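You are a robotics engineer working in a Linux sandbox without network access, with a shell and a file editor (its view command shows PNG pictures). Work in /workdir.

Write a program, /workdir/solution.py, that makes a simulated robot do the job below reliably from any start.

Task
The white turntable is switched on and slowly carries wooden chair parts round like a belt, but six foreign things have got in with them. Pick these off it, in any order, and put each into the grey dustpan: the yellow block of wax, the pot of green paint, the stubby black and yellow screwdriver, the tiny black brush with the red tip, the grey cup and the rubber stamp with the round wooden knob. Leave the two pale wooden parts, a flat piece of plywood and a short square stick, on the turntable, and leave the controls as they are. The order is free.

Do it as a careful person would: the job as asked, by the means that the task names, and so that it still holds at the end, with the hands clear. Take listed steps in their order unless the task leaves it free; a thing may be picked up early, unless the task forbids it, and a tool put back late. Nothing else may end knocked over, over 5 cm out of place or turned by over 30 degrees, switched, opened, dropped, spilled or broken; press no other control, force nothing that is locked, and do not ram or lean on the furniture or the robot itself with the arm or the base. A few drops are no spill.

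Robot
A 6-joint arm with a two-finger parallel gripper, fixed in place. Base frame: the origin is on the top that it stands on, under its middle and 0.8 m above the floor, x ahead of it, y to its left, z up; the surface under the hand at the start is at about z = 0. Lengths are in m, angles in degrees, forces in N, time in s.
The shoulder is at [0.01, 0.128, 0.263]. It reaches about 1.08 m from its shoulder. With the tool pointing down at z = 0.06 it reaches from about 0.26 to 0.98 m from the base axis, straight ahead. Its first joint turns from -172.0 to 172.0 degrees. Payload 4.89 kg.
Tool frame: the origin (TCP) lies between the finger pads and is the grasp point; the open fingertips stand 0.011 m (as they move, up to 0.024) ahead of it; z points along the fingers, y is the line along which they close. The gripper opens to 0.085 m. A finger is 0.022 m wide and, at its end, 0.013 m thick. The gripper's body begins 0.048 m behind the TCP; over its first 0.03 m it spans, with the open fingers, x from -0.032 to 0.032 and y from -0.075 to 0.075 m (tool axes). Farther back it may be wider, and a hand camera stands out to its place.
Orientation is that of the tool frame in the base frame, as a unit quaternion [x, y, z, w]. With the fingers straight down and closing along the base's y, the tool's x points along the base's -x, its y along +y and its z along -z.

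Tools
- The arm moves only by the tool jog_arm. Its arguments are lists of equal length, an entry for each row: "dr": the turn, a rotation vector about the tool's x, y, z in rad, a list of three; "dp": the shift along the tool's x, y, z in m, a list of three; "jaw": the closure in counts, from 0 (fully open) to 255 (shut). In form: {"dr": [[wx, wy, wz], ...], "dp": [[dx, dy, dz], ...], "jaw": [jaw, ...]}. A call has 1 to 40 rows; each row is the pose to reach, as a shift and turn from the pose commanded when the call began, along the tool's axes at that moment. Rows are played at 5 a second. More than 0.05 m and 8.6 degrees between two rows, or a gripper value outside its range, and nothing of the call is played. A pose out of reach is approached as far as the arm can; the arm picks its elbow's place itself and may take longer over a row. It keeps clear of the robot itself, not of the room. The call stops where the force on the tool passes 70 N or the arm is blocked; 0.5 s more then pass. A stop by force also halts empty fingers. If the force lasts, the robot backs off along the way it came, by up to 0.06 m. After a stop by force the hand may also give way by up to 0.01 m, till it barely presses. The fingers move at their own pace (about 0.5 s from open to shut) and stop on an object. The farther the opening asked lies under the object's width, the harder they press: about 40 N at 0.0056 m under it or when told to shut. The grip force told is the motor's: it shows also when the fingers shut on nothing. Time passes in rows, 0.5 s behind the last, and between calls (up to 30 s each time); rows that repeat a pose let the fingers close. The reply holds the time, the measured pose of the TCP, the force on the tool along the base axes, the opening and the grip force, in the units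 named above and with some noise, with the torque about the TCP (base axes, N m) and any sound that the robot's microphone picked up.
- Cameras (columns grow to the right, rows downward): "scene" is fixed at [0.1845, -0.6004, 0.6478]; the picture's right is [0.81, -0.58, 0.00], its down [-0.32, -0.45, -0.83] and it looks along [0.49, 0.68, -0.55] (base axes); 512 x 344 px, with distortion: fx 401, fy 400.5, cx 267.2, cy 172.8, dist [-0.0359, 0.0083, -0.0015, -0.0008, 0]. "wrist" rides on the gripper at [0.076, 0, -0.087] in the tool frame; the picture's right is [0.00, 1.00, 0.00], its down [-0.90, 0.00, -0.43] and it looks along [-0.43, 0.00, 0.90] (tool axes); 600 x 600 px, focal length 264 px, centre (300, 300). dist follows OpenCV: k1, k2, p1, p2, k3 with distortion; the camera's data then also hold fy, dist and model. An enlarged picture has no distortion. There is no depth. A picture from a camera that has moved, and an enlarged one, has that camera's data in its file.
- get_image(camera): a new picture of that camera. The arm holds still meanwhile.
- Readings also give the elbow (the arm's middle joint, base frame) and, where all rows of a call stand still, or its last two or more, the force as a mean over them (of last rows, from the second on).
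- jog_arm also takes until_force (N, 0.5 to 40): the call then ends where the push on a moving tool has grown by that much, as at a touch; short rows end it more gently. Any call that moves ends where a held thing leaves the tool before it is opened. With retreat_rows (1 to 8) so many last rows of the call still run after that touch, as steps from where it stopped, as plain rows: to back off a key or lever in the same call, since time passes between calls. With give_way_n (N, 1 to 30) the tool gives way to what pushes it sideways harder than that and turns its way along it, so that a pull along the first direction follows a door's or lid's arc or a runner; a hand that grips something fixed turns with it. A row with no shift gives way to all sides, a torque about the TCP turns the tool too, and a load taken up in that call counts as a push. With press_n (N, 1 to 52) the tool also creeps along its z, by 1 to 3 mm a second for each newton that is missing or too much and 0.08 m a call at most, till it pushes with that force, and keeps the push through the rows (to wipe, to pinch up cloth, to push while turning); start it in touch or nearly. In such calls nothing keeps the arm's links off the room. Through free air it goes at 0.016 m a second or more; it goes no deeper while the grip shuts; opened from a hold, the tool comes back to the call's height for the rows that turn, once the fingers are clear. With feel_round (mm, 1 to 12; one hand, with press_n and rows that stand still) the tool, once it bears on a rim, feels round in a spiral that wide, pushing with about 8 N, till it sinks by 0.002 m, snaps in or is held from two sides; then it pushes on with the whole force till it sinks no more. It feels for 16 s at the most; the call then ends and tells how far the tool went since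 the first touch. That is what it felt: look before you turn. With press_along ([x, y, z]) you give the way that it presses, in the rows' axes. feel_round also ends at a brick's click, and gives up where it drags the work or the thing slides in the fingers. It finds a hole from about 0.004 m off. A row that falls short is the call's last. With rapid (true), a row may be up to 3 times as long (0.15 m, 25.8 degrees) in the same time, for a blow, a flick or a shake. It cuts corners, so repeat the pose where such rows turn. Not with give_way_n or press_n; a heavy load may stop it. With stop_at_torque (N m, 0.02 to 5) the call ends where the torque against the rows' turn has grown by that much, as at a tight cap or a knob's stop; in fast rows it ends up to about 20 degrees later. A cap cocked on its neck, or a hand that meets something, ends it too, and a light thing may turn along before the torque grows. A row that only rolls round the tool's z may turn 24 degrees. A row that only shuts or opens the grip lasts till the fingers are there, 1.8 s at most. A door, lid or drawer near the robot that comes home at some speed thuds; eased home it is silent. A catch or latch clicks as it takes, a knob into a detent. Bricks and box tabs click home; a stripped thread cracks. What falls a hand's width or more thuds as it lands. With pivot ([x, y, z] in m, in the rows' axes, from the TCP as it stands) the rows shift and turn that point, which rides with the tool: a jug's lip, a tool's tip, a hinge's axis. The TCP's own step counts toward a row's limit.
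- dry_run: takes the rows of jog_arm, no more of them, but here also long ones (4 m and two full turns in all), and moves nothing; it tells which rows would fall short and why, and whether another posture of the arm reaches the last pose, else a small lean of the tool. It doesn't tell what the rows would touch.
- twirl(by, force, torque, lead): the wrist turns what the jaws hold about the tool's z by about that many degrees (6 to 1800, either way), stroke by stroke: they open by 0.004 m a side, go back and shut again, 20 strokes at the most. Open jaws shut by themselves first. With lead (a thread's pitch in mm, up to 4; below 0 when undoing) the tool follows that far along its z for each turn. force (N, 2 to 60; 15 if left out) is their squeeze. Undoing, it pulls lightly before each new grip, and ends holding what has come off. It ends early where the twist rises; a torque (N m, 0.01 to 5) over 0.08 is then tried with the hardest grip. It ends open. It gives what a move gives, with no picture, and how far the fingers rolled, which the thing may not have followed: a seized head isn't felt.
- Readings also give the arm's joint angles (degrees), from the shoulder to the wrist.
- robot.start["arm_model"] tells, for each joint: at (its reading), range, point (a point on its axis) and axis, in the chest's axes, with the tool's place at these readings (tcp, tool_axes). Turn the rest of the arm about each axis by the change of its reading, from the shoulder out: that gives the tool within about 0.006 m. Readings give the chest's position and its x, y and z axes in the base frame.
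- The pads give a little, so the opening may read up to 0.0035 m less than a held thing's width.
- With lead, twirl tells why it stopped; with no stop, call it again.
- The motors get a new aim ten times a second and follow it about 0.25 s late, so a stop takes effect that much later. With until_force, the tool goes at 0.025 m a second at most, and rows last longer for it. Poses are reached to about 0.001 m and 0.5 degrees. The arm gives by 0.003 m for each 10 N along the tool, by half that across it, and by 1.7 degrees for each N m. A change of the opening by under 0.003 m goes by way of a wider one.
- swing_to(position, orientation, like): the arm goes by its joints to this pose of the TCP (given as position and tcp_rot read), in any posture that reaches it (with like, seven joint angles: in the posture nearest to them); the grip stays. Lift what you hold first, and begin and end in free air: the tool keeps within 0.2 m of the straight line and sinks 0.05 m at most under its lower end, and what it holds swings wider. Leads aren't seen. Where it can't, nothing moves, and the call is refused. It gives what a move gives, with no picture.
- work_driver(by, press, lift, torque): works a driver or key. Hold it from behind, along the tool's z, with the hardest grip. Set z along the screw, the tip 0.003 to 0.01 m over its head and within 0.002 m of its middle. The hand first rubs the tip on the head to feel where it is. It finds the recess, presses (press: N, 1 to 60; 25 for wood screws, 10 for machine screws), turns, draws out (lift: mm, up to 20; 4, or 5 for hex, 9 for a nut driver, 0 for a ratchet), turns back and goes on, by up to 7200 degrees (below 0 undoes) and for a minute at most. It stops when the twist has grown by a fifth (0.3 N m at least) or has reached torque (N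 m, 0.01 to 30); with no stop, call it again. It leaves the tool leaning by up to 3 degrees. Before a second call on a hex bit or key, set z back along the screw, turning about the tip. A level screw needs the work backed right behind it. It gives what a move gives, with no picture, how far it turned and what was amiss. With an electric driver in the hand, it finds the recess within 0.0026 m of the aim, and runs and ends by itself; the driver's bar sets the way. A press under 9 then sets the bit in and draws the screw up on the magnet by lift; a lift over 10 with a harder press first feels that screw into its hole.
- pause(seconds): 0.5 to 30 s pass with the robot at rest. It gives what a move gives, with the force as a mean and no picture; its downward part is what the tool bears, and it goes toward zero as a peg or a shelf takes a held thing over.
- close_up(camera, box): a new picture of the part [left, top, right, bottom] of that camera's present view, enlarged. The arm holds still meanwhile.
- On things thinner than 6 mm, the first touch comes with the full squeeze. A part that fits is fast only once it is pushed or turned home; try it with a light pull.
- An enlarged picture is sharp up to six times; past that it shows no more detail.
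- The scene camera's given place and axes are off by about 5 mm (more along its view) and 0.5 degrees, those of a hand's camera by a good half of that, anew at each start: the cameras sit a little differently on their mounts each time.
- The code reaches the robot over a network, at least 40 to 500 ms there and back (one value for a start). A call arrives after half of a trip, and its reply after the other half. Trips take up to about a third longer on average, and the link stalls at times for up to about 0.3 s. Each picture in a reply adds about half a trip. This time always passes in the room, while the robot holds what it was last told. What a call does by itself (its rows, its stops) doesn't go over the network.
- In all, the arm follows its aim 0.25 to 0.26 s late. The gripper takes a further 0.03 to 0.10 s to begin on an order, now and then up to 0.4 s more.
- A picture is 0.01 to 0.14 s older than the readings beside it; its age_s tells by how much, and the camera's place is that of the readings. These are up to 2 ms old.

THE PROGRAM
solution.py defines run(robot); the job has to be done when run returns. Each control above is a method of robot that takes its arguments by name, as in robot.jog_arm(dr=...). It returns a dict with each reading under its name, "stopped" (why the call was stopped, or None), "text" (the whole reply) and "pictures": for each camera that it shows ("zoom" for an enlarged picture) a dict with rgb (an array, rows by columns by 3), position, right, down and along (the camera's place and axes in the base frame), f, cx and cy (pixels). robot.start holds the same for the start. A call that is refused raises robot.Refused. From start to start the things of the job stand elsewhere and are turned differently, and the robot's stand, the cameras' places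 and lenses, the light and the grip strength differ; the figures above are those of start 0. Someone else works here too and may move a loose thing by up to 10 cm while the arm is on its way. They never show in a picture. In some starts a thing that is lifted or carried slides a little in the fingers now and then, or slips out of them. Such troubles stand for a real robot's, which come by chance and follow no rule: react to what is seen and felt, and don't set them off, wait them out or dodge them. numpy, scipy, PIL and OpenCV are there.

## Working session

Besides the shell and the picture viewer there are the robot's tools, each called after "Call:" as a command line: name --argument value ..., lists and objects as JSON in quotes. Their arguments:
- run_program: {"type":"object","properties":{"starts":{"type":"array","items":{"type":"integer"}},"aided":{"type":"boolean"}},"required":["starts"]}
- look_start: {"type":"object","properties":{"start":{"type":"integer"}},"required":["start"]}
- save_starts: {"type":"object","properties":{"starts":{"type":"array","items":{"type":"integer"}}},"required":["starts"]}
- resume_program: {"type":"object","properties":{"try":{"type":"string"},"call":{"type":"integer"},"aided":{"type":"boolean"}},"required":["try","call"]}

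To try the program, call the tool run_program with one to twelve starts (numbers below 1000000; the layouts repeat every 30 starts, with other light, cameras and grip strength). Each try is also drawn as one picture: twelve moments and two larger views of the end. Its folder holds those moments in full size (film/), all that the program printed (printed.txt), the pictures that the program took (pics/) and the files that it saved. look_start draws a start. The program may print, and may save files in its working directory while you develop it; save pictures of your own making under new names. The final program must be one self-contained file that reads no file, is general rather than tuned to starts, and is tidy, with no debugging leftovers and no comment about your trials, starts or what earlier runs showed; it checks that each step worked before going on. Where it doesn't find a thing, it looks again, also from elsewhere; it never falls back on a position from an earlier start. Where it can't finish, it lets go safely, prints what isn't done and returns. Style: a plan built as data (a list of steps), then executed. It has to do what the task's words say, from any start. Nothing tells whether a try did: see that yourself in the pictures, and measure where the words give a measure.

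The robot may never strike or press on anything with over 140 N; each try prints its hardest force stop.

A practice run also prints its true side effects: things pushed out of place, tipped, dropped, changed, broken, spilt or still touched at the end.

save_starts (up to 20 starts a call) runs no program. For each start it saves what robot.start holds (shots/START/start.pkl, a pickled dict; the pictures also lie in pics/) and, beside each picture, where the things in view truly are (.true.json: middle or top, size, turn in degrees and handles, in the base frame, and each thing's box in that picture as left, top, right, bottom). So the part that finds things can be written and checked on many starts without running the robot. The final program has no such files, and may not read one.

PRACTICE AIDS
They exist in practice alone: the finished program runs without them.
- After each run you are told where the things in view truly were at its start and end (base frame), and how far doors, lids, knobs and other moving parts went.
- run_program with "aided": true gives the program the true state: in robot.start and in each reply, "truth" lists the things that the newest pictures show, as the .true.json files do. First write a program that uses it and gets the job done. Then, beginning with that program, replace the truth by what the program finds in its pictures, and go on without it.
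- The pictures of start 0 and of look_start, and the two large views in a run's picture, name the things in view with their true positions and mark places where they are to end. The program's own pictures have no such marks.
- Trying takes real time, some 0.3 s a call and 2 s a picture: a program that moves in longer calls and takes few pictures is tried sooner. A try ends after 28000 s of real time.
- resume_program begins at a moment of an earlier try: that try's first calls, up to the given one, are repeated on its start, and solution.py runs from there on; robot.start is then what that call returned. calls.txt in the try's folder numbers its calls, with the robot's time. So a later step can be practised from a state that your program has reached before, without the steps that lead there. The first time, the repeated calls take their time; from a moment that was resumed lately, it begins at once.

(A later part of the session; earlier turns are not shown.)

```bash
cd /workdir && head -c 29000 src/20_vision.py
```

```text
# ---------------------------------------------------------------- pictures

EDGE_BINS, ENOUGH_SIGHT = 12, 0.5


def log_colours(rgb):
    logs = np.log(cv2.GaussianBlur(rgb, (0, 0), 0.7).astype(np.float32) + 8)
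    return np.dstack([logs[..., 0] - logs[..., 1], logs[..., 2] - logs[..., 1], logs.mean(2)])


def tint_from_walls(rgb):
    """The colour that the plate should have in a picture that is mostly white walls and bench."""
    colours = log_colours(rgb)[rgb.max(2) < 250]
    bright = colours[colours[:, 2] > np.percentile(colours[:, 2], 60)]
    return np.median(bright, 0) - (0.0, -0.09, 0.38)


def hue_from_hand(view, tool):
    """The plate's hue, told from the gripper's dark body, which glare does not bleach as it does the plate."""
    body = corners([[30], np.arange(-12, 13), np.arange(-72, -61)]) / 1000
    return view.median_colour(tool.outward(body))[:2] - (0.017, -0.12)


class View:
    """One picture with its camera, as maps of how well each pixel suits each colour and edge direction."""

    def __init__(self, picture, tint):
        self.rgb = picture["rgb"]
        self.camera = Pose(np.array(picture["position"]),
                           np.c_[picture["right"], picture["down"], picture["along"]])
        self.focal = np.array([picture["f"], picture.get("fy", picture["f"])], np.float32)
        self.middle = np.array([picture["cx"], picture["cy"]], np.float32)
        self.radial = picture.get("dist", [0.0])[0]
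        self.colours = log_colours(self.rgb)
        self.open = np.zeros(self.rgb.shape[:2], np.uint8)
        self.open[2:-2, 2:-2] = 1
        self.set_tint(tint)
        self.edges, self.wide_edges = self._edge_maps()

    def set_tint(self, tint):
        self.tinted = self.colours - np.float32(tint)
        far = [np.square((self.tinted - np.float32(middle)) / np.float32(spread)).sum(2)
               for middle, spread in COLOURS.values()]
        self.suits = 1 / (1 + np.square(np.array(far) / 4))

    def _edge_maps(self):
        smooth = cv2.GaussianBlur(self.rgb.astype(np.float32), (0, 0), 1.0)
        dx, dy = cv2.Sobel(smooth, -1, 1, 0, scale=1 / 8), cv2.Sobel(smooth, -1, 0, 1, scale=1 / 8)
        xx, yy, xy = (dx * dx).mean(2), (dy * dy).mean(2), (dx * dy).mean(2)
        strength = (xx + yy) / (xx + yy + 3.0 ** 2)
        across = 0.5 * np.arctan2(2 * xy, xx - yy)
        reach = int(np.clip(self.focal[0] * 0.012, 2, 9))
        disc = cv2.getStructuringElement(cv2.MORPH_ELLIPSE, (2 * reach + 1,) * 2)
        sharp = [strength * np.sin(across - k * np.pi / EDGE_BINS) ** 8 for k in range(EDGE_BINS)]
        wide = [cv2.GaussianBlur(cv2.dilate(each, disc), (0, 0), reach / 2) for each in sharp]
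        return np.array(sharp), np.array(wide)

    def pixels(self, seen):
        """Pixel places of points given in the camera's axes."""
        flat = seen[..., :2] / np.maximum(seen[..., 2:], 1e-3)
        if self.radial:
            flat = flat * (1 + self.radial * np.minimum(np.square(flat).sum(-1, keepdims=True), 2))
        return flat * self.focal + self.middle

    def project(self, points):
        return self.pixels(self.camera.inward(points))

    def cells(self, pixels):
        """Row and column of each pixel place; those outside land on the closed border."""
        rows, columns = self.open.shape
        return pixels[..., 1].clip(0, rows - 1).astype(int), pixels[..., 0].clip(0, columns - 1).astype(int)

    def without(self, clouds):
        """The same view, less the parts that these convex things cover."""
        view = copy.copy(self)
        view.open = self.open.copy()
        for cloud in clouds:
            outline = cv2.convexHull(self.project(cloud).clip(-4000, 4000).astype(np.int32))
            cv2.fillConvexPoly(view.open, outline, 0)
            cv2.polylines(view.open, [outline], True, 0, 5)
        return view

    def median_colour(self, points):
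        return np.median(self.colours[self.cells(self.project(points))], 0)

    def colour_at(self, points, colour):
        """How well the points suit a colour; 0 for those out of sight."""
        cell = self.cells(self.project(points))
        return self.suits[colour][cell] * self.open[cell]


# ---------------------------------------------------------------- finding things

@dataclass
class Sighting:
    pose: Pose
    score: float
    sight: float


def match(shape, at, axes, view, rough=False):
    """How well each of many poses explains the view (0 to 1), and what share of the thing is in sight.

    The faces with the colour of the thing's mark count as much as all its faces together.
    """
    faces = shape.few_faces if rough else slice(None)
    to_camera = np.float32(view.camera.axes.T @ axes)
    origin = np.float32(view.camera.inward(at))
    eye = -np.einsum("hi,hij->hj", origin, to_camera)
    facing = eye @ shape.areas.T - np.sum(shape.areas * shape.points, 1)

    weight = np.maximum(facing[:, faces], 0)
    cell = view.cells(view.pixels(shape.points[faces] @ to_camera.transpose(0, 2, 1) + origin[:, None]))
    shown = weight * view.open[cell]
    suited = shown * view.suits[(shape.colours[faces], *cell)]
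    parts = np.float32([np.ones(shown.shape[1]), shape.colours[faces] == shape.mark_colour]).T
    colour = np.sqrt(np.prod(suited @ parts / (shown @ parts + 1e-12), 1))
    sight = np.min(shown @ parts / (weight @ parts + 1e-12), 1)

    one, other = (facing > 0)[:, shape.edge_faces[:, 0]], (facing > 0)[:, shape.edge_faces[:, 1]]
    pose, edge = np.nonzero((one ^ other) | (shape.creases & one))
    middle = np.einsum("nij,nj->ni", to_camera[pose], shape.edge_points[edge]) + origin[pose]
    place = view.pixels(middle)
    run = view.pixels(middle + np.einsum("nij,nj->ni", to_camera[pose], shape.edge_vectors[edge])) - place
    cell = view.cells(place)
    length = np.hypot(run[:, 0], run[:, 1]) * view.open[cell]
    slope = np.rint(np.arctan2(run[:, 1], run[:, 0]) / np.pi * EDGE_BINS).astype(int) % EDGE_BINS
    found = (view.wide_edges if rough else view.edges)[(slope, *cell)]
    outline = np.bincount(pose, length * found, len(at)) / (np.bincount(pose, length, len(at)) + 1e-9)
    return np.sqrt(colour * outline) * np.minimum(sight / ENOUGH_SIGHT, 1), sight


def rate(shape, pose, view):
    scores, sight = match(shape, pose.at[None], pose.axes[None], view)
    return Sighting(pose, scores[0], sight[0])


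def refine(shape, pose, view):
    """The best sighting near a pose, shifted and turned on its support."""
    random = np.random.default_rng(0)
    spread = 0.6 * shape.step
    scale = np.array([spread, spread, 0, 0, 0, min(spread / shape.radius, 0.15)])
    for _ in range(8):
        steps = random.normal(size=(60, 6)) * scale
        scores, _ = match(shape, pose.at + steps[:, :3], turn(steps[:, 3:]) @ pose.axes, view)
        step = steps[np.argsort(scores)[-6:]].mean(0)
        pose = Pose(pose.at + step[:3], turn(step[3:]) @ pose.axes)
        scale *= 0.7
    return rate(shape, pose, view)


def sites(middle, radius, step):
    """A level grid of points that fills a disc."""
    ticks = np.arange(-radius, radius + step, step)
    grid = np.stack(np.meshgrid(ticks, ticks, [0.0]), -1).reshape(-1, 3)
    return middle + grid[np.linalg.norm(grid, axis=1) <= radius]


def bench(z, step):
    """A grid of points at this height that covers the arm's reach, less its own stand."""
    grid = sites(np.array([0.5, 0, z]), 0.8, step)
    return grid[np.hypot(grid[:, 0], grid[:, 1]) > 0.27]


def search(shape, view, ground, tumbled=False):
    """The best sighting of a shape that rests on any of the ground points, or None; upright unless tumbled."""
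    guesses = []
    for rest in shape.rests if tumbled else shape.rests[:1]:
        mark = rest @ shape.mark
        marks = ground + UP * (mark[2] - (shape.edge_points @ rest[2]).min())
        suit = view.colour_at(marks, shape.mark_colour)
        count = 1 if shape.round and abs(rest[2, 2]) > 0.99 else shape.turns
        marks = marks[np.argsort(-suit)[:min(np.sum(suit > 0.25), 20000 // count)]]
        axes = np.tile(turn(np.outer(np.arange(count) * 2 * np.pi / count, UP)) @ rest, (len(marks), 1, 1))
        at = np.repeat(marks, count, 0) - axes @ shape.mark
        if len(at):
            scores = np.concatenate([match(shape, at[k:k + 1000], axes[k:k + 1000], view, rough=True)[0]
                                     for k in range(0, len(at), 1000)])
            for _ in range(3):
                best = scores.argmax()
                guesses.append((scores[best], Pose(at[best], axes[best])))
                alike = np.abs(axes[:, :, 0] @ axes[best, :, 0]) > 0.9
                scores[alike & (np.linalg.norm(at - at[best], axis=1) < 3 * shape.step)] = 0
    top = max((score for score, _ in guesses), default=0)
    tried = [refine(shape, pose, view) for score, pose in guesses if score > 0.8 * top]
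    return max(tried, key=lambda sighting: sighting.score, default=None)


def camera_shift(view, tool):
    """How far the hand camera sits from its told place, in its own axes, by the light strips on the open pads."""
    side, inner, outer, rear = 11, 43.9, 49.1, -26.5
    along, across = np.linspace(rear + 2, 7, 12), np.linspace(inner + 1, outer - 1, 12)
    pairs = np.array([[(side, inner + inset, z) for z in along] + [(side, outer - inset, z) for z in along[:6]]
                      + [(side, y, rear + inset) for y in across] for inset in (0.4, -0.4)]) / 1000
    seen = view.camera.inward(tool.outward(np.concatenate([pairs, pairs * (1, -1, 1)], 1)))
    best = np.zeros(3)
    for step, count in ((0.0007, 17), (0.00015, 6)):
        ticks = np.arange(-count, count + 1) * step
        shifts = best + np.stack(np.meshgrid(ticks, ticks, ticks), -1).reshape(-1, 3)
        place = view.pixels(np.float32(seen) - np.float32(shifts)[:, None, None]) - 0.5
        light = map_coordinates(view.colours[..., 2], [place[..., 1], place[..., 0]], order=1)
        best = shifts[np.sqrt(np.maximum(light[:, 0] - light[:, 1], 0)).mean(1).argmax()]
    return best


def find_wall(views, hub):
    """The wall behind the turntable, by the dark seam at its foot, as a pose whose x points into it."""
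    angles, gaps = np.radians(np.arange(0, 360, 1.0)), np.arange(0.11, 0.34, 0.002)
    along = np.arange(-0.5, 0.5, 0.01)
    points = (hub * [1, 1, 0] + level(angles)[:, None, None] * gaps[:, None, None]
              + level(angles + np.pi / 2)[:, None, None] * along[:, None])
    side, votes = 7, 0
    for view in views:
        cell = view.cells(view.project(points))
        eye = view.camera.at
        clear = np.linalg.norm(eye + (points - eye) * (1 - PLATE_Z / eye[2]) - hub, axis=-1) > PLATE_RADIUS + 0.01
        usable = clear & (view.open[cell] > 0) & (np.abs(view.tinted[cell][..., :2] - (0, -0.09)).max(-1) < 0.07)
        usable = usable[:, side:-side] & usable[:, :-2 * side] & usable[:, 2 * side:]
        light = view.tinted[cell][..., 2]
        beside = np.minimum(light[:, :-2 * side], light[:, 2 * side:])
        votes = votes + (usable * (beside > -0.3) * (beside - light[:, side:-side]).clip(-0.05, 0.15)).sum(2)
    row, column = np.unravel_index(votes.argmax(), votes.shape)
    return Pose(hub + level(angles[row]) * gaps[column + side], turn(UP * angles[row]))
```

```bash
cd /workdir && cat src/30_planning.py src/40_arm.py
```

```text
# ---------------------------------------------------------------- the hand and the room for it

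FULL_OPENING, PAD_HALF_WIDTH = 0.0853, 0.011
FIRST_JOINT = np.array([0.06, 0.0, 0.263])
HAND_LENGTH, WRIST_LENGTH, ARM_OFFSET = 0.242, 0.1, 0.127
LEAST_REACH, ARM_STRETCH, TWIST_LIMIT = 0.31, 0.812, np.radians(155)
HEADROOM, WALL_GAP, LEAST_GAP, AMPLE_GAP = 0.03, 0.01, 0.002, 0.009
SLANT, SHALLOW_GRIP = 0.08, 0.012


def pointing_down(yaw):
    """Tool axes with the fingers straight down and the camera on the side opposite to this heading."""
    return turn(np.multiply.outer(yaw, UP)) @ np.diag([-1.0, 1.0, -1.0])


def lean_and_yaw(axes):
    """Tool axes as a lean away from straight down (a rotation vector in the tool's axes) and a yaw."""
    normal = np.cross(UP, axes[..., 2, :])
    lean = unit(normal) * np.arcsin(np.minimum(np.linalg.norm(normal, axis=-1, keepdims=True), 1))
    return lean, heading(-(axes @ turn(-lean))[..., 0])


def arm_heading(at, axes):
    """The heading of the arm's plane with the tool in this pose."""
    wrist = at - axes[..., 2] * HAND_LENGTH - FIRST_JOINT
    return heading(wrist) - np.arcsin(ARM_OFFSET / np.maximum(np.hypot(wrist[..., 0], wrist[..., 1]), ARM_OFFSET))


def twist(at, axes):
    """How far the last joint is from the middle of its range."""
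    return wrap(lean_and_yaw(axes)[1] - arm_heading(at, axes))


def forearm_end(at, axes):
    side = level(arm_heading(at, axes) + np.pi / 2)
    return at - axes[..., 2] * HAND_LENGTH - unit(np.cross(axes[..., 2], side)) * WRIST_LENGTH - side * ARM_OFFSET


def reachable(at, axes):
    """Whether the arm gets there without stretching out fully, folding onto itself or using up its last joint."""
    nearest = np.linalg.norm((np.array([at, at - axes[..., 2] * HAND_LENGTH]) - FIRST_JOINT)[..., :2], axis=-1).min(0)
    return ((np.linalg.norm(forearm_end(at, axes) - FIRST_JOINT, axis=-1) < ARM_STRETCH) & (nearest > LEAST_REACH)
            & (np.abs(twist(at, axes)) < TWIST_LIMIT))


def tip_length(opening):
    """How far the fingertips stand ahead of the TCP."""
    return np.sqrt(0.0575 ** 2 - (opening / 2 - 0.0057) ** 2) - 0.033


def hand_boxes(opening):
    """The hand as boxes in the tool's axes, each as its ranges along x, y and z."""
    half, tip = opening * 500, tip_length(opening) * 1000
    one_side = np.array([[(-11, 11), (half, half + 7), (tip - 38, tip)],
                         [(-11, 11), (half + 7, half + 13), (tip - 40, tip - 6)],
                         [(-14, 14), (half + 2, half + 32.5), (tip - 57, tip - 39)],
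                         [(-19.5, 19.5), (7, half + 13.5), (-84, tip - 39)],
                         [(-14, 14), (half + 20, 75), (-93, -34)]])
    body = [[(-32, 32), (-43, 43), (-103, -56)], [(70, 100), (-13, 13), (-118, -85)],
            [(-58, -36), (-17, 17), (-120, -85)], [(-45, 45), (-45, 45), (-290, -103)]]
    return np.concatenate([one_side, one_side * np.array([[1], [-1], [1]]), body]) / 1000


def hand_points(opening):
    """Points along the edges and over the front faces of the hand's boxes."""
    clouds = []
    for box in hand_boxes(opening):
        step = 0.005 if box[2, 1] > -0.04 else 0.012
        grid = corners([np.linspace(low, high, int(abs(high - low) / step) + 2) for low, high in box])
        outermost = (grid == box[:, 0]) | (grid == box[:, 1])
        clouds.append(grid[(outermost.sum(1) > 1) | (grid[:, 2] == box[2, 1])])
    return np.float32(np.vstack(clouds))


def wall_gap(wall, at, axes):
    """How far the hand and the end of the forearm stay from the wall, for each of many poses."""
    points = np.vstack([corners(box) for box in hand_boxes(FULL_OPENING)])
    hand = points @ axes.transpose(0, 2, 1) + at[:, None]
    return -np.maximum(wall.inward(hand)[..., 0].max(1), wall.inward(forearm_end(at, axes))[..., 0] + 0.06)


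class Room:
    """The free room round a spot: at each height, the level distance to the nearest obstacle.

    Each cloud of points is solid down to the bench. A turntable that is given by its hub has room under its rim.
    """
    CELL, COUNT, LAYER, LAYERS, LEEWAY = 0.0015, 400, 0.003, 60, 0.003

    def __init__(self, middle, clouds, hub=None):
        self.corner = np.float32(middle[:2] - self.CELL * self.COUNT / 2)
        points = np.vstack([np.zeros((1, 3)), *clouds])
        heights = np.full((self.COUNT, self.COUNT), -1, np.float32)
        np.maximum.at(heights, self._cells(points), points[:, 2])
        heights = cv2.morphologyEx(heights, cv2.MORPH_CLOSE, np.ones((7, 7), np.uint8))
        self.gaps = np.empty((self.LAYERS, self.COUNT, self.COUNT), np.float32)
        for layer in range(self.LAYERS):
            below = layer * self.LAYER - self.LEEWAY
            free = np.uint8(heights < below)
            if hub is not None and below < PLATE_Z:
                radius = next(radius for top, radius in TURNTABLE_TIERS if below < top)
                cv2.circle(free, [int(cell) for cell in self._cells(hub)[::-1]], round(radius / self.CELL), 0, -1)
            self.gaps[layer] = np.minimum(cv2.distanceTransform(free, cv2.DIST_L2, 5), 100) * self.CELL

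    def _cells(self, points):
        cells = ((points[..., :2] - self.corner) / self.CELL).astype(int).clip(0, self.COUNT - 1)
        return cells[..., 0], cells[..., 1]

    def gap(self, points):
        """The least distance to an obstacle, for each set of points."""
        layer = (points[..., 2] / self.LAYER + 0.5).astype(int).clip(0, self.LAYERS - 1)
        return self.gaps[(layer, *self._cells(points))].min(-1)


@dataclass
class Grip:
    """Where the hand takes or leaves a thing."""
    tool: Pose
    gap: float          # the room to spare
    opening: float      # of the fingers, to come and go with
    width: float = 0.0
    thing: Pose = None  # as it lies once the fingers have closed
    slant: float = 0.0  # how far the hand comes and goes along its fingers, not straight down and up

    @property
    def entry(self):
        return self.tool.shifted(-self.tool.axes[:, 2] * self.slant)


class Choice:
    """Of all the tool poses offered, keeps the one whose points have the most room for the least cost."""

    def __init__(self, room, wall):
        self.room, self.wall, self.best, self.merit = room, wall, None, -np.inf

    def offer(self, points, at, axes, cost, limit, **facts):
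        limit = np.minimum(limit, AMPLE_GAP) * reachable(at, axes)
        order = [k for k in np.argsort(cost - limit) if limit[k] > LEAST_GAP]
        for first in range(0, len(order), 50):
            batch = order[first:first + 50]
            if limit[batch[0]] - cost[batch[0]] <= self.merit:
                break
            placed = np.float32(points) @ np.float32(axes[batch]).transpose(0, 2, 1) + np.float32(at[batch])[:, None]
            gap = np.min([self.room.gap(placed), wall_gap(self.wall, at[batch], axes[batch]) - WALL_GAP, limit[batch]], 0)
            merit = np.where(gap > LEAST_GAP, gap - cost[batch], -np.inf)
            k = merit.argmax()
            if merit[k] > self.merit:
                self.best, self.merit = Grip(Pose(at[batch[k]], axes[batch[k]]), gap[k], **facts), merit[k]


def extents(cloud, yaws):
    """Where pads that close across each of these yaws first touch a cloud, on the one side and on the other."""
    between = np.abs(level(yaws) @ cloud.T) <= PAD_HALF_WIDTH
    across = level(yaws + np.pi / 2) @ cloud.T
    return np.array([np.where(between, across, 1).min(1), np.where(between, across, -1).max(1)])


def closings(name, pose):
    """Ways to close on a thing: across its narrowest, askew so that it turns into line, along its sides, or only
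    round its top.

    Each is its cost, the height of the fingertips, the thing's pose and width once gripped, the span that the open
    pads must clear, and the yaws with their middles.
    """
    handling, heights = HANDLING[name], pose.outward(SHAPES[name].cloud)[:, 2]
    deep = max(heights.min() + handling.skim / 1000, heights.max() - handling.depth / 1000)
    shallow = heights.max() - SHALLOW_GRIP
    skews = sorted(np.radians(np.arange(-handling.skew, handling.skew + 1, 15)), key=abs)
    for skew, (rank, hold) in itertools.product(skews, enumerate(pose.outward(np.array(handling.holds) / 1000))):
        thing = turning(hold, skew) * pose
        cloud = thing.outward(SHAPES[name].cloud) - hold
        yaws = heading(thing.axes[:, np.abs(thing.axes[2]).round(1).argmin()]) + np.radians(np.arange(0, 360, 10))
        low, high = extents(cloud[heights >= deep], yaws)
        widths, middles = np.abs(high - low), hold + level(yaws + np.pi / 2) * (high + low)[:, None] / 2
        narrow = widths < min(widths.min() + 0.0012, FULL_OPENING)
        ways = [(narrow, deep, 0.01 * abs(skew))]
        if not skew:
            sides = ~narrow & (np.arange(len(yaws)) % 9 == 0) & (widths < FULL_OPENING - 0.008)
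            as_wide = np.abs(extents(cloud[heights >= shallow + 0.004], yaws) - (low, high)).max(0) < 0.001
            ways += [(sides, deep, 0.003 * widths[::9].max() / widths.min()),
                     (narrow & as_wide & (shallow > deep), shallow, 0.006)]
        for chosen, tips_z, cost in ways:
            if chosen.any():
                width = widths[chosen].max()
                span = width / np.cos(skew) + 2 * PAD_HALF_WIDTH * np.tan(abs(skew))
                yield cost + 0.0004 * rank, tips_z, thing, width, span, yaws[chosen], middles[chosen]


def choose_grip(name, pose, choice, hand, ceiling, slant):
    """The best way to take a thing from above, or None. Upright grips near the hand's present yaw are preferred."""
    handling, heights = HANDLING[name], pose.outward(SHAPES[name].cloud)[:, 2]
    leans = np.radians([(roll, pitch, 0) for roll in np.linspace(-1, 1, 7) * handling.roll
                        for pitch in range(-48, 49, 8)])
    lean_costs = np.abs(leans) @ (0.01 + 0.0015 / np.radians(handling.roll), 0.006, 0)
    way_in = np.outer(np.arange(0, slant + 0.001, SLANT / 4), (0, 0, -1))
    for cost, tips_z, thing, width, span, yaws, middles in closings(name, pose):
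        axes = np.concatenate([pointing_down(yaw) @ turn(leans) for yaw in yaws])
        contact = np.repeat(middles, len(leans), 0)
        contact[:, 2] = tips_z + min(0.015, (heights.max() - tips_z) / 2)
        shut = hand_points(width)
        at = contact + axes[..., 2] * ((tips_z - contact[:, 2] - (axes[:, 2] @ shut.T).min(1)) / axes[:, 2, 2])[:, None]
        cost = cost + np.tile(lean_costs, len(yaws)) + 0.0004 * np.abs(twist(at, axes) - twist(hand.at, hand.axes))
        can_lift = reachable(at - axes[..., 2] * slant + UP * (ceiling - heights.min()), axes)
        for play in np.unique(np.minimum((0.011, 0.008, 0.0055, 0.0035), width + 0.001))[::-1]:
            opening = min(span + 2 * play, FULL_OPENING)
            points = (np.vstack([shut, hand_points(opening)]) + way_in[:, None]).reshape(-1, 3)
            choice.offer(points, at, axes, cost - 0.1 * play, can_lift * ((opening - span) / 2 + 0.001),
                         opening=opening, width=width, thing=thing, slant=slant)
    return choice.best


def choose_place(name, grip, choice, hand, pan, side, drop):
    """The best way to set a held thing down in the dustpan as it stood before, or None.

    With a drop the hand stays that much higher and the thing may reach onto the lip; with over 3 cm, it may also
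    come to lie on other things.
    """
    cloud = grip.thing.outward(SHAPES[name].edge_points[::3])
    foot = np.array([*grip.thing.at[:2], cloud[:, 2].min()])
    spots = corners([np.arange(PAN_COMB + 20, PAN_LIP - 20, 6), np.arange(15 - PAN_SIDE, PAN_SIDE - 14, 8), [0]]) / 1000
    square = heading(pan.axes[:, 0]) - heading(grip.thing.axes[:, 0])
    spins = turn(np.outer(square + np.radians(np.arange(0, 360, 15)), UP))
    outlines = ((cloud - foot) @ spins.transpose(0, 2, 1) @ pan.axes)[..., :2]
    least, most = np.array([(PAN_COMB, -PAN_SIDE), (PAN_LIP + (18 if drop else 3), PAN_SIDE)]) / 1000
    inside = np.minimum(spots[:, :2] + outlines.min(1)[:, None] - least, most - spots[:, :2] - outlines.max(1)[:, None])
    floor = pan.outward(spots) * (1, 1, 0) + UP * (PAN_FLOOR_Z + drop)
    at = (floor + (spins @ (grip.tool.at - foot))[:, None]).reshape(-1, 3)
    axes = np.repeat(spins @ grip.tool.axes, len(spots), 0)
    detour = np.linalg.norm(spots[:, :2] - np.array(HANDLING[name].berth) / 1000 * (1, side), axis=1)
    cost = 0.06 * np.tile(detour, len(spins)) + 0.0004 * np.abs(twist(at, axes) - twist(hand.at, hand.axes))
    opening = min(grip.width + 0.009, FULL_OPENING)
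    points = np.vstack([grip.tool.inward(cloud - UP * drop * (drop <= 0.03)), hand_points(opening)])
    choice.offer(points, at, axes, cost, inside.min(2).ravel(), opening=opening)
    return choice.best


# ---------------------------------------------------------------- the arm

ROW_TIME, ROWS_A_CALL, FEELING_STEP, TOUCH_FORCE, HOLDING_FORCE = 0.2, 40, 0.0048, 4.0, 2.0


class Arm:
    """Moves in the base frame, made of the robot's jogs along the tool's axes."""

    def __init__(self, robot):
        self.robot, self.jaw, self.wall = robot, 0, None
        self.note(robot.start)
        self.aim = self.pose

    def note(self, reply):
        self.pose = Pose(np.array(reply["position"]), Rotation.from_quat(reply["tcp_rot"]).as_matrix())
        self.opening, self.grip_force = reply["grip_width"], reply["gripper_force"]
        self.clock = reply["t"] - time.process_time()

    def holding(self):
        return self.grip_force > HOLDING_FORCE and self.opening > 0.001

    def now(self):
        return self.clock + time.process_time()

    def play(self, poses, **options):
        """Go through the poses. Tells why the arm was stopped, or None."""
        for first in range(0, len(poses), ROWS_A_CALL):
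            batch = poses[first:first + ROWS_A_CALL]
            rows = [self.aim.inverse() * pose for pose in batch]
            reply = self.robot.jog_arm(dp=[row.at.tolist() for row in rows], jaw=[self.jaw] * len(rows),
                                       dr=[turn_vector(row.axes).tolist() for row in rows], **options)
            self.note(reply)
            if reply["stopped"]:
                turned = np.linalg.norm(turn_vector(rows[-1].axes)) > 0.01
                self.aim = Pose(self.pose.at, (self.pose if turned else self.aim).axes)
                return reply["stopped"]
            self.aim = batch[-1]
        self.aim = Pose(self.pose.at, self.aim.axes)
        return None

    def line(self, start, end):
        """Poses along a straight line that start and end gently, and give the wall a berth while turning."""
        leans = lean_and_yaw(np.array([start.axes, end.axes]))[0]
        twists = twist(start.at, start.axes), twist(end.at, end.axes)
        swing = wrap(arm_heading(end.at, end.axes) - arm_heading(start.at, start.axes)) + twists[1] - twists[0]
        angle = abs(swing) + np.linalg.norm(leans[1] - leans[0])
        count = int(max(np.linalg.norm(end.at - start.at) / 0.024, angle / np.radians(5.4))) + 2
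        share = np.linspace(0, 1, count + 1)[1:, None]
        share = share ** 2 * (3 - 2 * share)
        at = start.at + share * (end.at - start.at)
        yaws = lean_and_yaw(start.axes)[1] + share[:, 0] * swing
        axes = pointing_down(yaws) @ turn(leans[0] + share * (leans[1] - leans[0]))
        if self.wall:
            at -= np.outer(np.maximum(WALL_GAP - wall_gap(self.wall, at, axes), 0), self.wall.axes[:, 0])
        return [Pose(*pose) for pose in zip(at, axes)]

    def go(self, *stations):
        """Move through free air by straight lines."""
        poses = []
        for start, end in zip((self.aim, *stations), stations):
            if np.linalg.norm(end.at - start.at) > 0.0003 or not np.allclose(end.axes, start.axes, atol=0.002):
                poses += self.line(start, end)
        self.check_arrival(stations[-1].at, self.play(poses + [stations[-1]]))

    def check_arrival(self, place, stopped):
        if np.linalg.norm(self.pose.at - place) > (0.003 if stopped else 0.008):
            raise Trouble(f"the arm did not get where it was sent ({stopped or 'out of reach'})")

    def travel(self, goal, safe_z):
        """Rise straight to a safe height if under it, then go to a pose that is at least as high."""
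        self.go(self.aim.at_height(max(self.aim.at[2], safe_z)), goal)

    def feel(self, *places):
        """Move slowly through places, at the end more slowly, or until something is touched. Tells whether it was."""
        path = np.array([*places[::-1], self.aim.at])
        left = np.r_[0, np.cumsum(np.linalg.norm(np.diff(path, axis=0), axis=1))]
        marks = np.r_[np.arange(0, 0.025, FEELING_STEP / 2), np.arange(0.028, left[-1], FEELING_STEP), left]
        marks = np.unique(marks[marks < left[-1]])[::-1]
        poses = [Pose(np.array([np.interp(mark, left, axis) for axis in path.T]), self.aim.axes) for mark in marks]
        stopped = self.play(poses, until_force=TOUCH_FORCE)
        if not stopped:
            self.check_arrival(places[-1], stopped)
        return bool(stopped)

    def set_opening(self, opening):
        """Ask for an opening; the fingers go there with the next move."""
        self.jaw = int(np.clip(round(255 * (1 - opening / FULL_OPENING)), 0, 255))

    def grip(self, opening):
        self.set_opening(opening)
        self.play([self.aim] * 3)
```

```bash
cd /workdir && cat src/50_job.py
```

```text
# ---------------------------------------------------------------- the job

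BEARING = 0.0006  # the hand is told to be this much lower, so that fingertips that touch the support stay on it


class Job:
    """What is known of the workplace, and the steps that the plan is made of."""

    def __init__(self, robot):
        self.robot, self.arm = robot, Arm(robot)
        self.poses = {}                  # where each thing was last seen or set down, as of self.when
        self.seen = set()                # those that a picture has borne out since the last survey began
        self.lost = {"dustpan"}          # those that have yet to be found, or found again
        self.tries = dict.fromkeys(FOREIGN, 0)
        self.spin, self.when = None, 0.0
        self.held = self.grip = self.in_hand = None
        self.site = None                 # the grip or place that the hand is down at
        picture = robot.start["pictures"]["wrist"]
        self.tint = tint_from_walls(picture["rgb"])
        self.shift = camera_shift(View(picture, self.tint), self.arm.pose)

    # ------------------------------------------------------------ what is where

    @property
    def hub(self):
        return self.poses["turntable"].at

    def cloud(self, name):
        return self.poses[name].outward(SHAPES[name].cloud)

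    def over_plate(self, points, margin=0.0):
        return np.linalg.norm((points - self.hub)[..., :2], axis=-1) < PLATE_RADIUS + margin

    def over_pan(self, points):
        x, y, _ = self.poses["dustpan"].inward(points).T * 1000
        return (PAN_BACK < x) & (x < PAN_FRONT) & (np.abs(y) < PAN_SIDE)

    def on_plate(self, name):
        return name in FOREIGN + WOODEN and self.poses[name].at[2] > PLATE_Z

    def in_pan(self, name):
        x, y, _ = self.poses["dustpan"].inward(self.poses[name].at) * 1000
        return not self.on_plate(name) and PAN_BACK < x < PAN_LIP and abs(y) < PAN_SIDE

    def settle(self, name, pose):
        """Note that a thing that left the hand in this pose rests on what is under it."""
        support = PLATE_Z if self.over_plate(pose.at) else PAN_FLOOR_Z if self.over_pan(pose.at) else BOARD_Z
        self.poses[name] = pose.shifted(UP * (support - pose.outward(SHAPES[name].cloud)[:, 2].min()))

    def left_over(self):
        return [name for name in FOREIGN if name not in self.seen or not self.in_pan(name)]

    def carried(self, until):
        """How the plate moves between the time of the poses and a later one."""
        return turning(self.hub, (self.spin or 0.0) * (until - self.when))

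    def ahead(self, name, pose, seconds):
        """A pose that goes with a thing, as it will be so many seconds from now."""
        return self.carried(self.arm.now() + seconds) * pose if self.on_plate(name) else pose

    def advance(self, until):
        motion = self.carried(until)
        self.poses.update({name: motion * pose for name, pose in self.poses.items() if self.on_plate(name)})
        self.when = until

    def obstacles(self, above, ignored=()):
        clouds = [self.cloud(name) for name in self.poses if name not in ignored]
        return [cloud[cloud[:, 2] > above + 0.002] for cloud in clouds]

    def ceiling(self):
        """The height above which hand and load pass over everything."""
        return max(self.cloud(name)[:, 2].max() for name in self.poses) + HEADROOM

    def hover_z(self):
        return self.ceiling() + tip_length(0.0)

    # ------------------------------------------------------------ looking

    def wrist_view(self):
        view = View(self.robot.get_image(camera="wrist")["pictures"]["wrist"], self.tint)
        view.camera = view.camera.shifted(view.camera.axes @ self.shift)
        hand = [corners(box) for box in hand_boxes(self.arm.opening) if box[2].max() > -0.08]
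        load = [self.in_hand.outward(SHAPES[self.held].cloud)] if self.held else []
        return view.without(self.arm.pose.outward(cloud) for cloud in hand + load)

    def grounds(self, name):
        """Where to search for a thing, the likeliest place first."""
        step, last = SHAPES[name].step, self.poses.get(name)
        if name == "dustpan":
            return [sites(last.at, 0.2, step)]
        plate = sites(self.hub, PLATE_RADIUS, step)
        if name in WOODEN or not last:
            return [plate]
        pan = sites(self.poses["dustpan"].outward(PAN_MIDDLE), 0.17, step) * (1, 1, 0) + UP * PAN_FLOOR_Z
        board = sites(last.at_height(BOARD_Z).at, HANDLING[name].stray / 1000, step)
        grounds = [plate, pan[self.over_pan(pan)], board[~self.over_pan(board) & ~self.over_plate(board, -0.01)]]
        return grounds if self.on_plate(name) else [grounds[1], grounds[0], grounds[2]]

    def uncovered(self, view, name, spot):
        """The view, less the other things and the dustpan's walls that can hide something at this spot."""
        clouds = [self.cloud(other) for other in self.poses.keys() - self.lost - {name, "dustpan"}]
        if name != "dustpan":
            pan = self.poses["dustpan"]
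            eye, thing = pan.inward(np.array([view.camera.at, spot]))
            for wall, axis in zip(PAN_WALLS, (0, 1, 1)):
                if (eye[axis] - wall[0, axis]) * (thing[axis] - wall[0, axis]) < 0:
                    clouds.append(pan.outward(wall))
        return view.without(cloud for cloud in clouds if cloud[:, 2].max() > spot[2])

    def update(self, name, view, thorough=False):
        """Bear out where a thing is, or find where it has gone."""
        shape, last, best = SHAPES[name], self.poses.get(name), None
        if last:
            clear = self.uncovered(view, name, last.at)
            if rate(shape, last, clear).sight >= ENOUGH_SIGHT:
                best = refine(shape, last, clear)
            elif name not in self.lost:
                return
        if thorough or not best or best.score < shape.good:
            for ground in self.grounds(name):
                clear = self.uncovered(view, name, ground.mean(0) + UP * 0.01)
                found = search(shape, clear, ground, tumbled=bool(last))
                if found and shape.sure(found) and (not best or found.score > best.score + 0.02):
                    best = found
                if best and best.score >= shape.good:
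                    break
        if best and best.score >= 0.75 * shape.good:
            if best.sight > 0.7 or name in self.lost or not last or np.linalg.norm(best.pose.at - last.at) > 0.012:
                self.poses[name] = best.pose
            self.seen.add(name)
            self.lost.discard(name)
        else:
            self.seen.discard(name)
            self.lost.add(name)

    def look(self, target=None):
        """Take a picture with the hand camera and bring what is known up to date, most carefully for the target."""
        now = self.arm.now()
        view = self.wrist_view()
        self.advance(now)
        for name in ("dustpan", *FOREIGN, *WOODEN):
            if name != self.held:
                self.update(name, view, thorough=name == target)

    def lookout(self, target, yaw=0.0, height=0.33):
        """A pose from which the hand camera sees a spot and its surroundings, turned by yaw degrees."""
        outward = heading(target - FIRST_JOINT)
        reach = np.clip(np.linalg.norm((target - FIRST_JOINT)[:2]) - (0.07 if target[2] > 0.05 else 0.03), 0.33, 0.78)
        return Pose(FIRST_JOINT + level(outward) * reach, pointing_down(outward + np.radians(yaw))).at_height(height)

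    def visit(self, pose):
        self.arm.set_opening(FULL_OPENING)
        self.arm.travel(pose, self.hover_z() if self.arm.wall else 0.0)

    # ------------------------------------------------------------ steps

    def overviews(self, towards):
        """Go to high places over the bench in turn, beginning with this heading, and give each one's heading."""
        for angle in towards + np.radians([0, -40, 40]):
            self.visit(Pose(FIRST_JOINT + level(angle) * 0.47, pointing_down(angle)).at_height(0.42))
            yield angle

    def find_turntable(self):
        """Find the turntable roughly from afar, then it and the wall behind it from close by."""
        shape = SHAPES["turntable"]
        for camera in itertools.chain(["scene"], ("wrist" for _ in self.overviews(0.0))):
            picture = self.robot.get_image(camera=camera)["pictures"][camera]
            wide = View(picture, tint_from_walls(picture["rgb"]))
            rough = search(shape, wide, bench(PLATE_Z - PLATE_THICKNESS, shape.step))
            if not rough or rough.score < shape.good:
                continue
            self.visit(self.lookout(rough.pose.at, height=0.35))
            view = self.wrist_view()
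            tint = view.median_colour(sites(rough.pose.at, 0.12, 0.004))
            view.set_tint(tint)
            spots = sites(rough.pose.at, 0.06, 0.002)
            scores = match(shape, spots, np.tile(np.eye(3), (len(spots), 1, 1)), view)[0]
            if scores.max() >= shape.good:
                self.tint = np.array([*hue_from_hand(view, self.arm.pose), tint[2]])
                self.poses["turntable"] = Pose(spots[scores.argmax()], np.eye(3))
                self.arm.wall = find_wall([wide, view], self.hub)
                return
        raise Trouble("the turntable was not found")

    def find_dustpan(self):
        shape = SHAPES["dustpan"]
        for _ in self.overviews(heading(self.hub - FIRST_JOINT)):
            found = search(shape, self.wrist_view(), bench(BOARD_Z, shape.step))
            if found and shape.sure(found):
                self.poses["dustpan"] = found.pose
                self.lost.discard("dustpan")
                return
        raise Trouble("the dustpan was not found")

    def time_turntable(self):
        """Measure how fast the plate turns, from two pictures taken from one place."""
        def bearings():
            for name in FOREIGN + WOODEN:
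                self.poses.pop(name, None)
                self.seen.discard(name)
            self.look()
            return self.when, {name: heading(self.poses[name].at - self.hub) for name in self.seen & set(FOREIGN)}

        self.visit(self.lookout(self.hub))
        first_time, first = bearings()
        self.arm.note(self.robot.pause(seconds=2))
        second_time, second = bearings()
        angles = [wrap(second[name] - first[name]) for name in first.keys() & second.keys()]
        moving = angles and abs(np.median(angles)) > np.radians(1)
        self.spin = np.median(angles) / (second_time - first_time) if moving else 0.0

    def survey(self):
        """Look at plate and dustpan afresh, and from further places while a thing is missing."""
        def pan_middle():
            return self.poses["dustpan"].outward(PAN_MIDDLE)

        self.seen.clear()
        stations = [(lambda: self.hub, 0), (pan_middle, 0), (lambda: self.hub, 70), (pan_middle, 70),
                    (lambda: self.hub, -70), (pan_middle, -70)]
        for count, (target, yaw) in enumerate(stations):
            if count >= 2 and self.seen >= {"dustpan", *FOREIGN}:
                return
            self.visit(self.lookout(target(), yaw))
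            self.look()

    def plan_grip(self, name, gone=()):
        """A thing that has fallen off the plate is approached along the fingers, to get under the plate's rim."""
        pose, fallen = self.poses[name], not self.on_plate(name)
        tips_z = self.cloud(name)[:, 2].min() + HANDLING[name].skim / 1000
        room = Room(pose.at, self.obstacles(tips_z, (name, *gone, "turntable")), self.hub if fallen else None)
        return choose_grip(name, pose, Choice(room, self.arm.wall), self.arm.aim, self.ceiling(), SLANT * fallen)

    def pick(self, name):
        """Hover over a thing, see where it is now, go down, grip it and lift it."""
        arm, grip = self.arm, None
        self.tries[name] += 1
        for _ in range(5):
            if name not in self.seen:
                raise Trouble(f"the {name} is not where it was")
            hovered, grip = grip, self.plan_grip(name)
            if not grip:
                raise Trouble(f"there is no room to grip the {name}")
            if hovered and np.linalg.norm((grip.entry.at - arm.aim.at)[:2]) < 0.03 \
                    and np.linalg.norm(turn_vector(grip.tool.axes.T @ arm.aim.axes)) < 0.5:
                break
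            self.visit(self.ahead(name, grip.entry, 6).at_height(self.hover_z()))
            self.look(name)
        else:
            raise Trouble(f"the {name} keeps changing its place")

        self.reach_round(name, grip)
        self.close_on(name, grip)
        self.held, self.in_hand = name, grip.tool.inverse() * grip.thing
        self.grip = replace(grip, tool=arm.aim, thing=arm.aim * self.in_hand)
        del self.poses[name]
        self.seen.discard(name)
        self.withdraw(self.carry_z())
        self.check_hold()

    def reach_round(self, name, grip):
        """Lower the open fingers round a thing, feeling for its support where they must come close to that."""
        arm, skim = self.arm, HANDLING[name].skim / 1000
        low = grip.tool.at[2] - tip_length(grip.width) < self.cloud(name)[:, 2].min() + 0.01
        beyond = 0.016 if low and not (skim and self.on_plate(name)) else 0.0
        seconds = (arm.aim.at[2] - grip.tool.at[2]) / FEELING_STEP * ROW_TIME + 4
        goal = replace(grip, tool=self.ahead(name, grip.tool, seconds))
        arm.set_opening(grip.opening)
        arm.go(goal.entry.at_height(arm.aim.at[2]))
        self.site = goal
        if arm.feel(goal.entry.at + UP * 0.003, goal.tool.at + UP * 0.003, goal.tool.at - UP * beyond):
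            if arm.pose.at[2] > goal.tool.at[2] + 0.005:
                raise Trouble(f"the hand met something on its way down to the {name}")
            lengthening = tip_length(grip.width) - tip_length(grip.opening)
            arm.go(arm.aim.shifted(UP * (skim + lengthening - BEARING)))

    def close_on(self, name, grip):
        """Close the fingers until they press well on the thing."""
        for further in (0.0, 0.003, 0.006):
            self.arm.grip(grip.width - HANDLING[name].squeeze / 1000 - further)
            if self.arm.grip_force > 2 * HOLDING_FORCE:
                break
        if not self.arm.holding() or self.arm.opening > grip.width + 0.008:
            self.arm.grip(grip.opening)
            raise Trouble(f"the fingers did not close on the {name}")

    def carry_z(self):
        foot = self.grip.thing.outward(SHAPES[self.held].cloud)[:, 2].min()
        return self.ceiling() + self.grip.tool.at[2] - foot

    def check_hold(self):
        if not self.arm.holding():
            raise Trouble(f"the {self.held} slipped out of the fingers")

    def plan_place(self, name):
        """Where to let go of the held thing, and how far over the floor: only in a crowded dustpan not on it."""
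        pan = self.poses["dustpan"]
        room = Room(pan.outward(PAN_MIDDLE), self.obstacles(PAN_FLOOR_Z))
        side = np.sign(pan.inward(self.hub)[1])
        for drop in (0.0, 0.015, 0.03, 0.05):
            place = choose_place(name, self.grip, Choice(room, self.arm.wall), self.arm.aim, pan, side, drop)
            if place:
                return place, drop
        raise Trouble(f"there is no room for the {name} in the dustpan")

    def put(self, name):
        """Carry the held thing to a free spot in the dustpan, see that it is still free, and set it down."""
        arm, place = self.arm, None
        for _ in range(6):
            hovered, (place, drop) = place, self.plan_place(name)
            arm.go(place.tool.at_height(self.carry_z()))
            self.check_hold()
            if hovered and "dustpan" in self.seen and np.linalg.norm(place.tool.at - hovered.tool.at) < 0.03:
                self.site = place
                arm.feel(place.tool.at - UP * (0.0 if drop else 0.012))
                self.check_hold()
                if arm.pose.at[2] < place.tool.at[2] + 0.025:
                    return self.release()
                self.withdraw(self.carry_z())
            self.look()
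        raise Trouble(f"the {name} could not be set down in the dustpan")

    def release(self):
        name, self.held = self.held, None
        self.settle(name, self.arm.aim * self.in_hand)
        self.arm.grip(self.site.opening)
        self.withdraw(self.hover_z())

    def confirm(self, name):
        """See that a thing that was set down has stayed in the dustpan."""
        self.arm.grip(FULL_OPENING)
        self.look()
        if name in self.left_over():
            raise Trouble(f"the {name} is not to be seen in the dustpan")

    def withdraw(self, z):
        """Back the hand out the way that it came in, and up to this height."""
        entry = replace(self.site, tool=self.arm.aim).entry
        self.arm.go(entry, entry.at_height(max(z, entry.at[2])))
        self.site = None

    def let_go(self):
        """Empty the hand safely and lift it: a thing still held goes back where it came from."""
        arm = self.arm
        arm.play([arm.aim] * 3)
        if self.held and not arm.holding():
            self.settle(self.held, arm.pose * self.in_hand)
            self.lost.add(self.held)
            self.held = None
        if self.site:
            self.withdraw(self.carry_z() if self.held else self.hover_z())
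        if self.held:
            arm.travel(self.grip.entry.at_height(self.carry_z()), self.carry_z())
            self.site = self.grip
            arm.feel(self.grip.entry.at, self.grip.tool.at, self.grip.tool.at - UP * 0.005)
            self.release()

    # ------------------------------------------------------------ plans

    def plan_look(self):
        needed = {"find_turntable": "turntable" not in self.poses, "find_dustpan": "dustpan" in self.lost,
                  "time_turntable": self.spin is None, "survey": True}
        return [(step,) for step in needed if needed[step]]

    def plan_moves(self):
        """Take the tall things first, unless one of them is hemmed in by the others."""
        waiting = [name for name in self.left_over() if self.seen >= {name, "dustpan"} and self.tries[name] < TRIES_EACH]
        order = []
        while waiting:
            gaps = {}
            for name in waiting:
                grip = self.plan_grip(name, gone=order)
                gaps[name] = grip.gap if grip else 0
                if gaps[name] > 0.005:
                    break
            order.append(max(gaps, key=gaps.get))
            waiting.remove(order[-1])
        return [(step, name) for name in order for step in ("pick", "put", "confirm")]


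def execute(job, plan):
    """Run the steps of a plan until one fails. Tells whether all of them worked."""
    for step, *arguments in plan:
        try:
            getattr(job, step)(*arguments)
        except (Trouble, job.robot.Refused) as trouble:
            print(f"{step}: {trouble}")
            if step != "let_go":
                execute(job, [("let_go",)])
            return False
    return True


def run(robot):
    job = Job(robot)
    for rounds_left in reversed(range(ROUNDS)):
        if execute(job, job.plan_look()):
            plan = job.plan_moves()
            if not rounds_left or not (plan or "dustpan" in job.lost):
                break
            execute(job, plan)
    for name in job.left_over():
        print(f"Not done: the {name} was not seen in the dustpan.")
```

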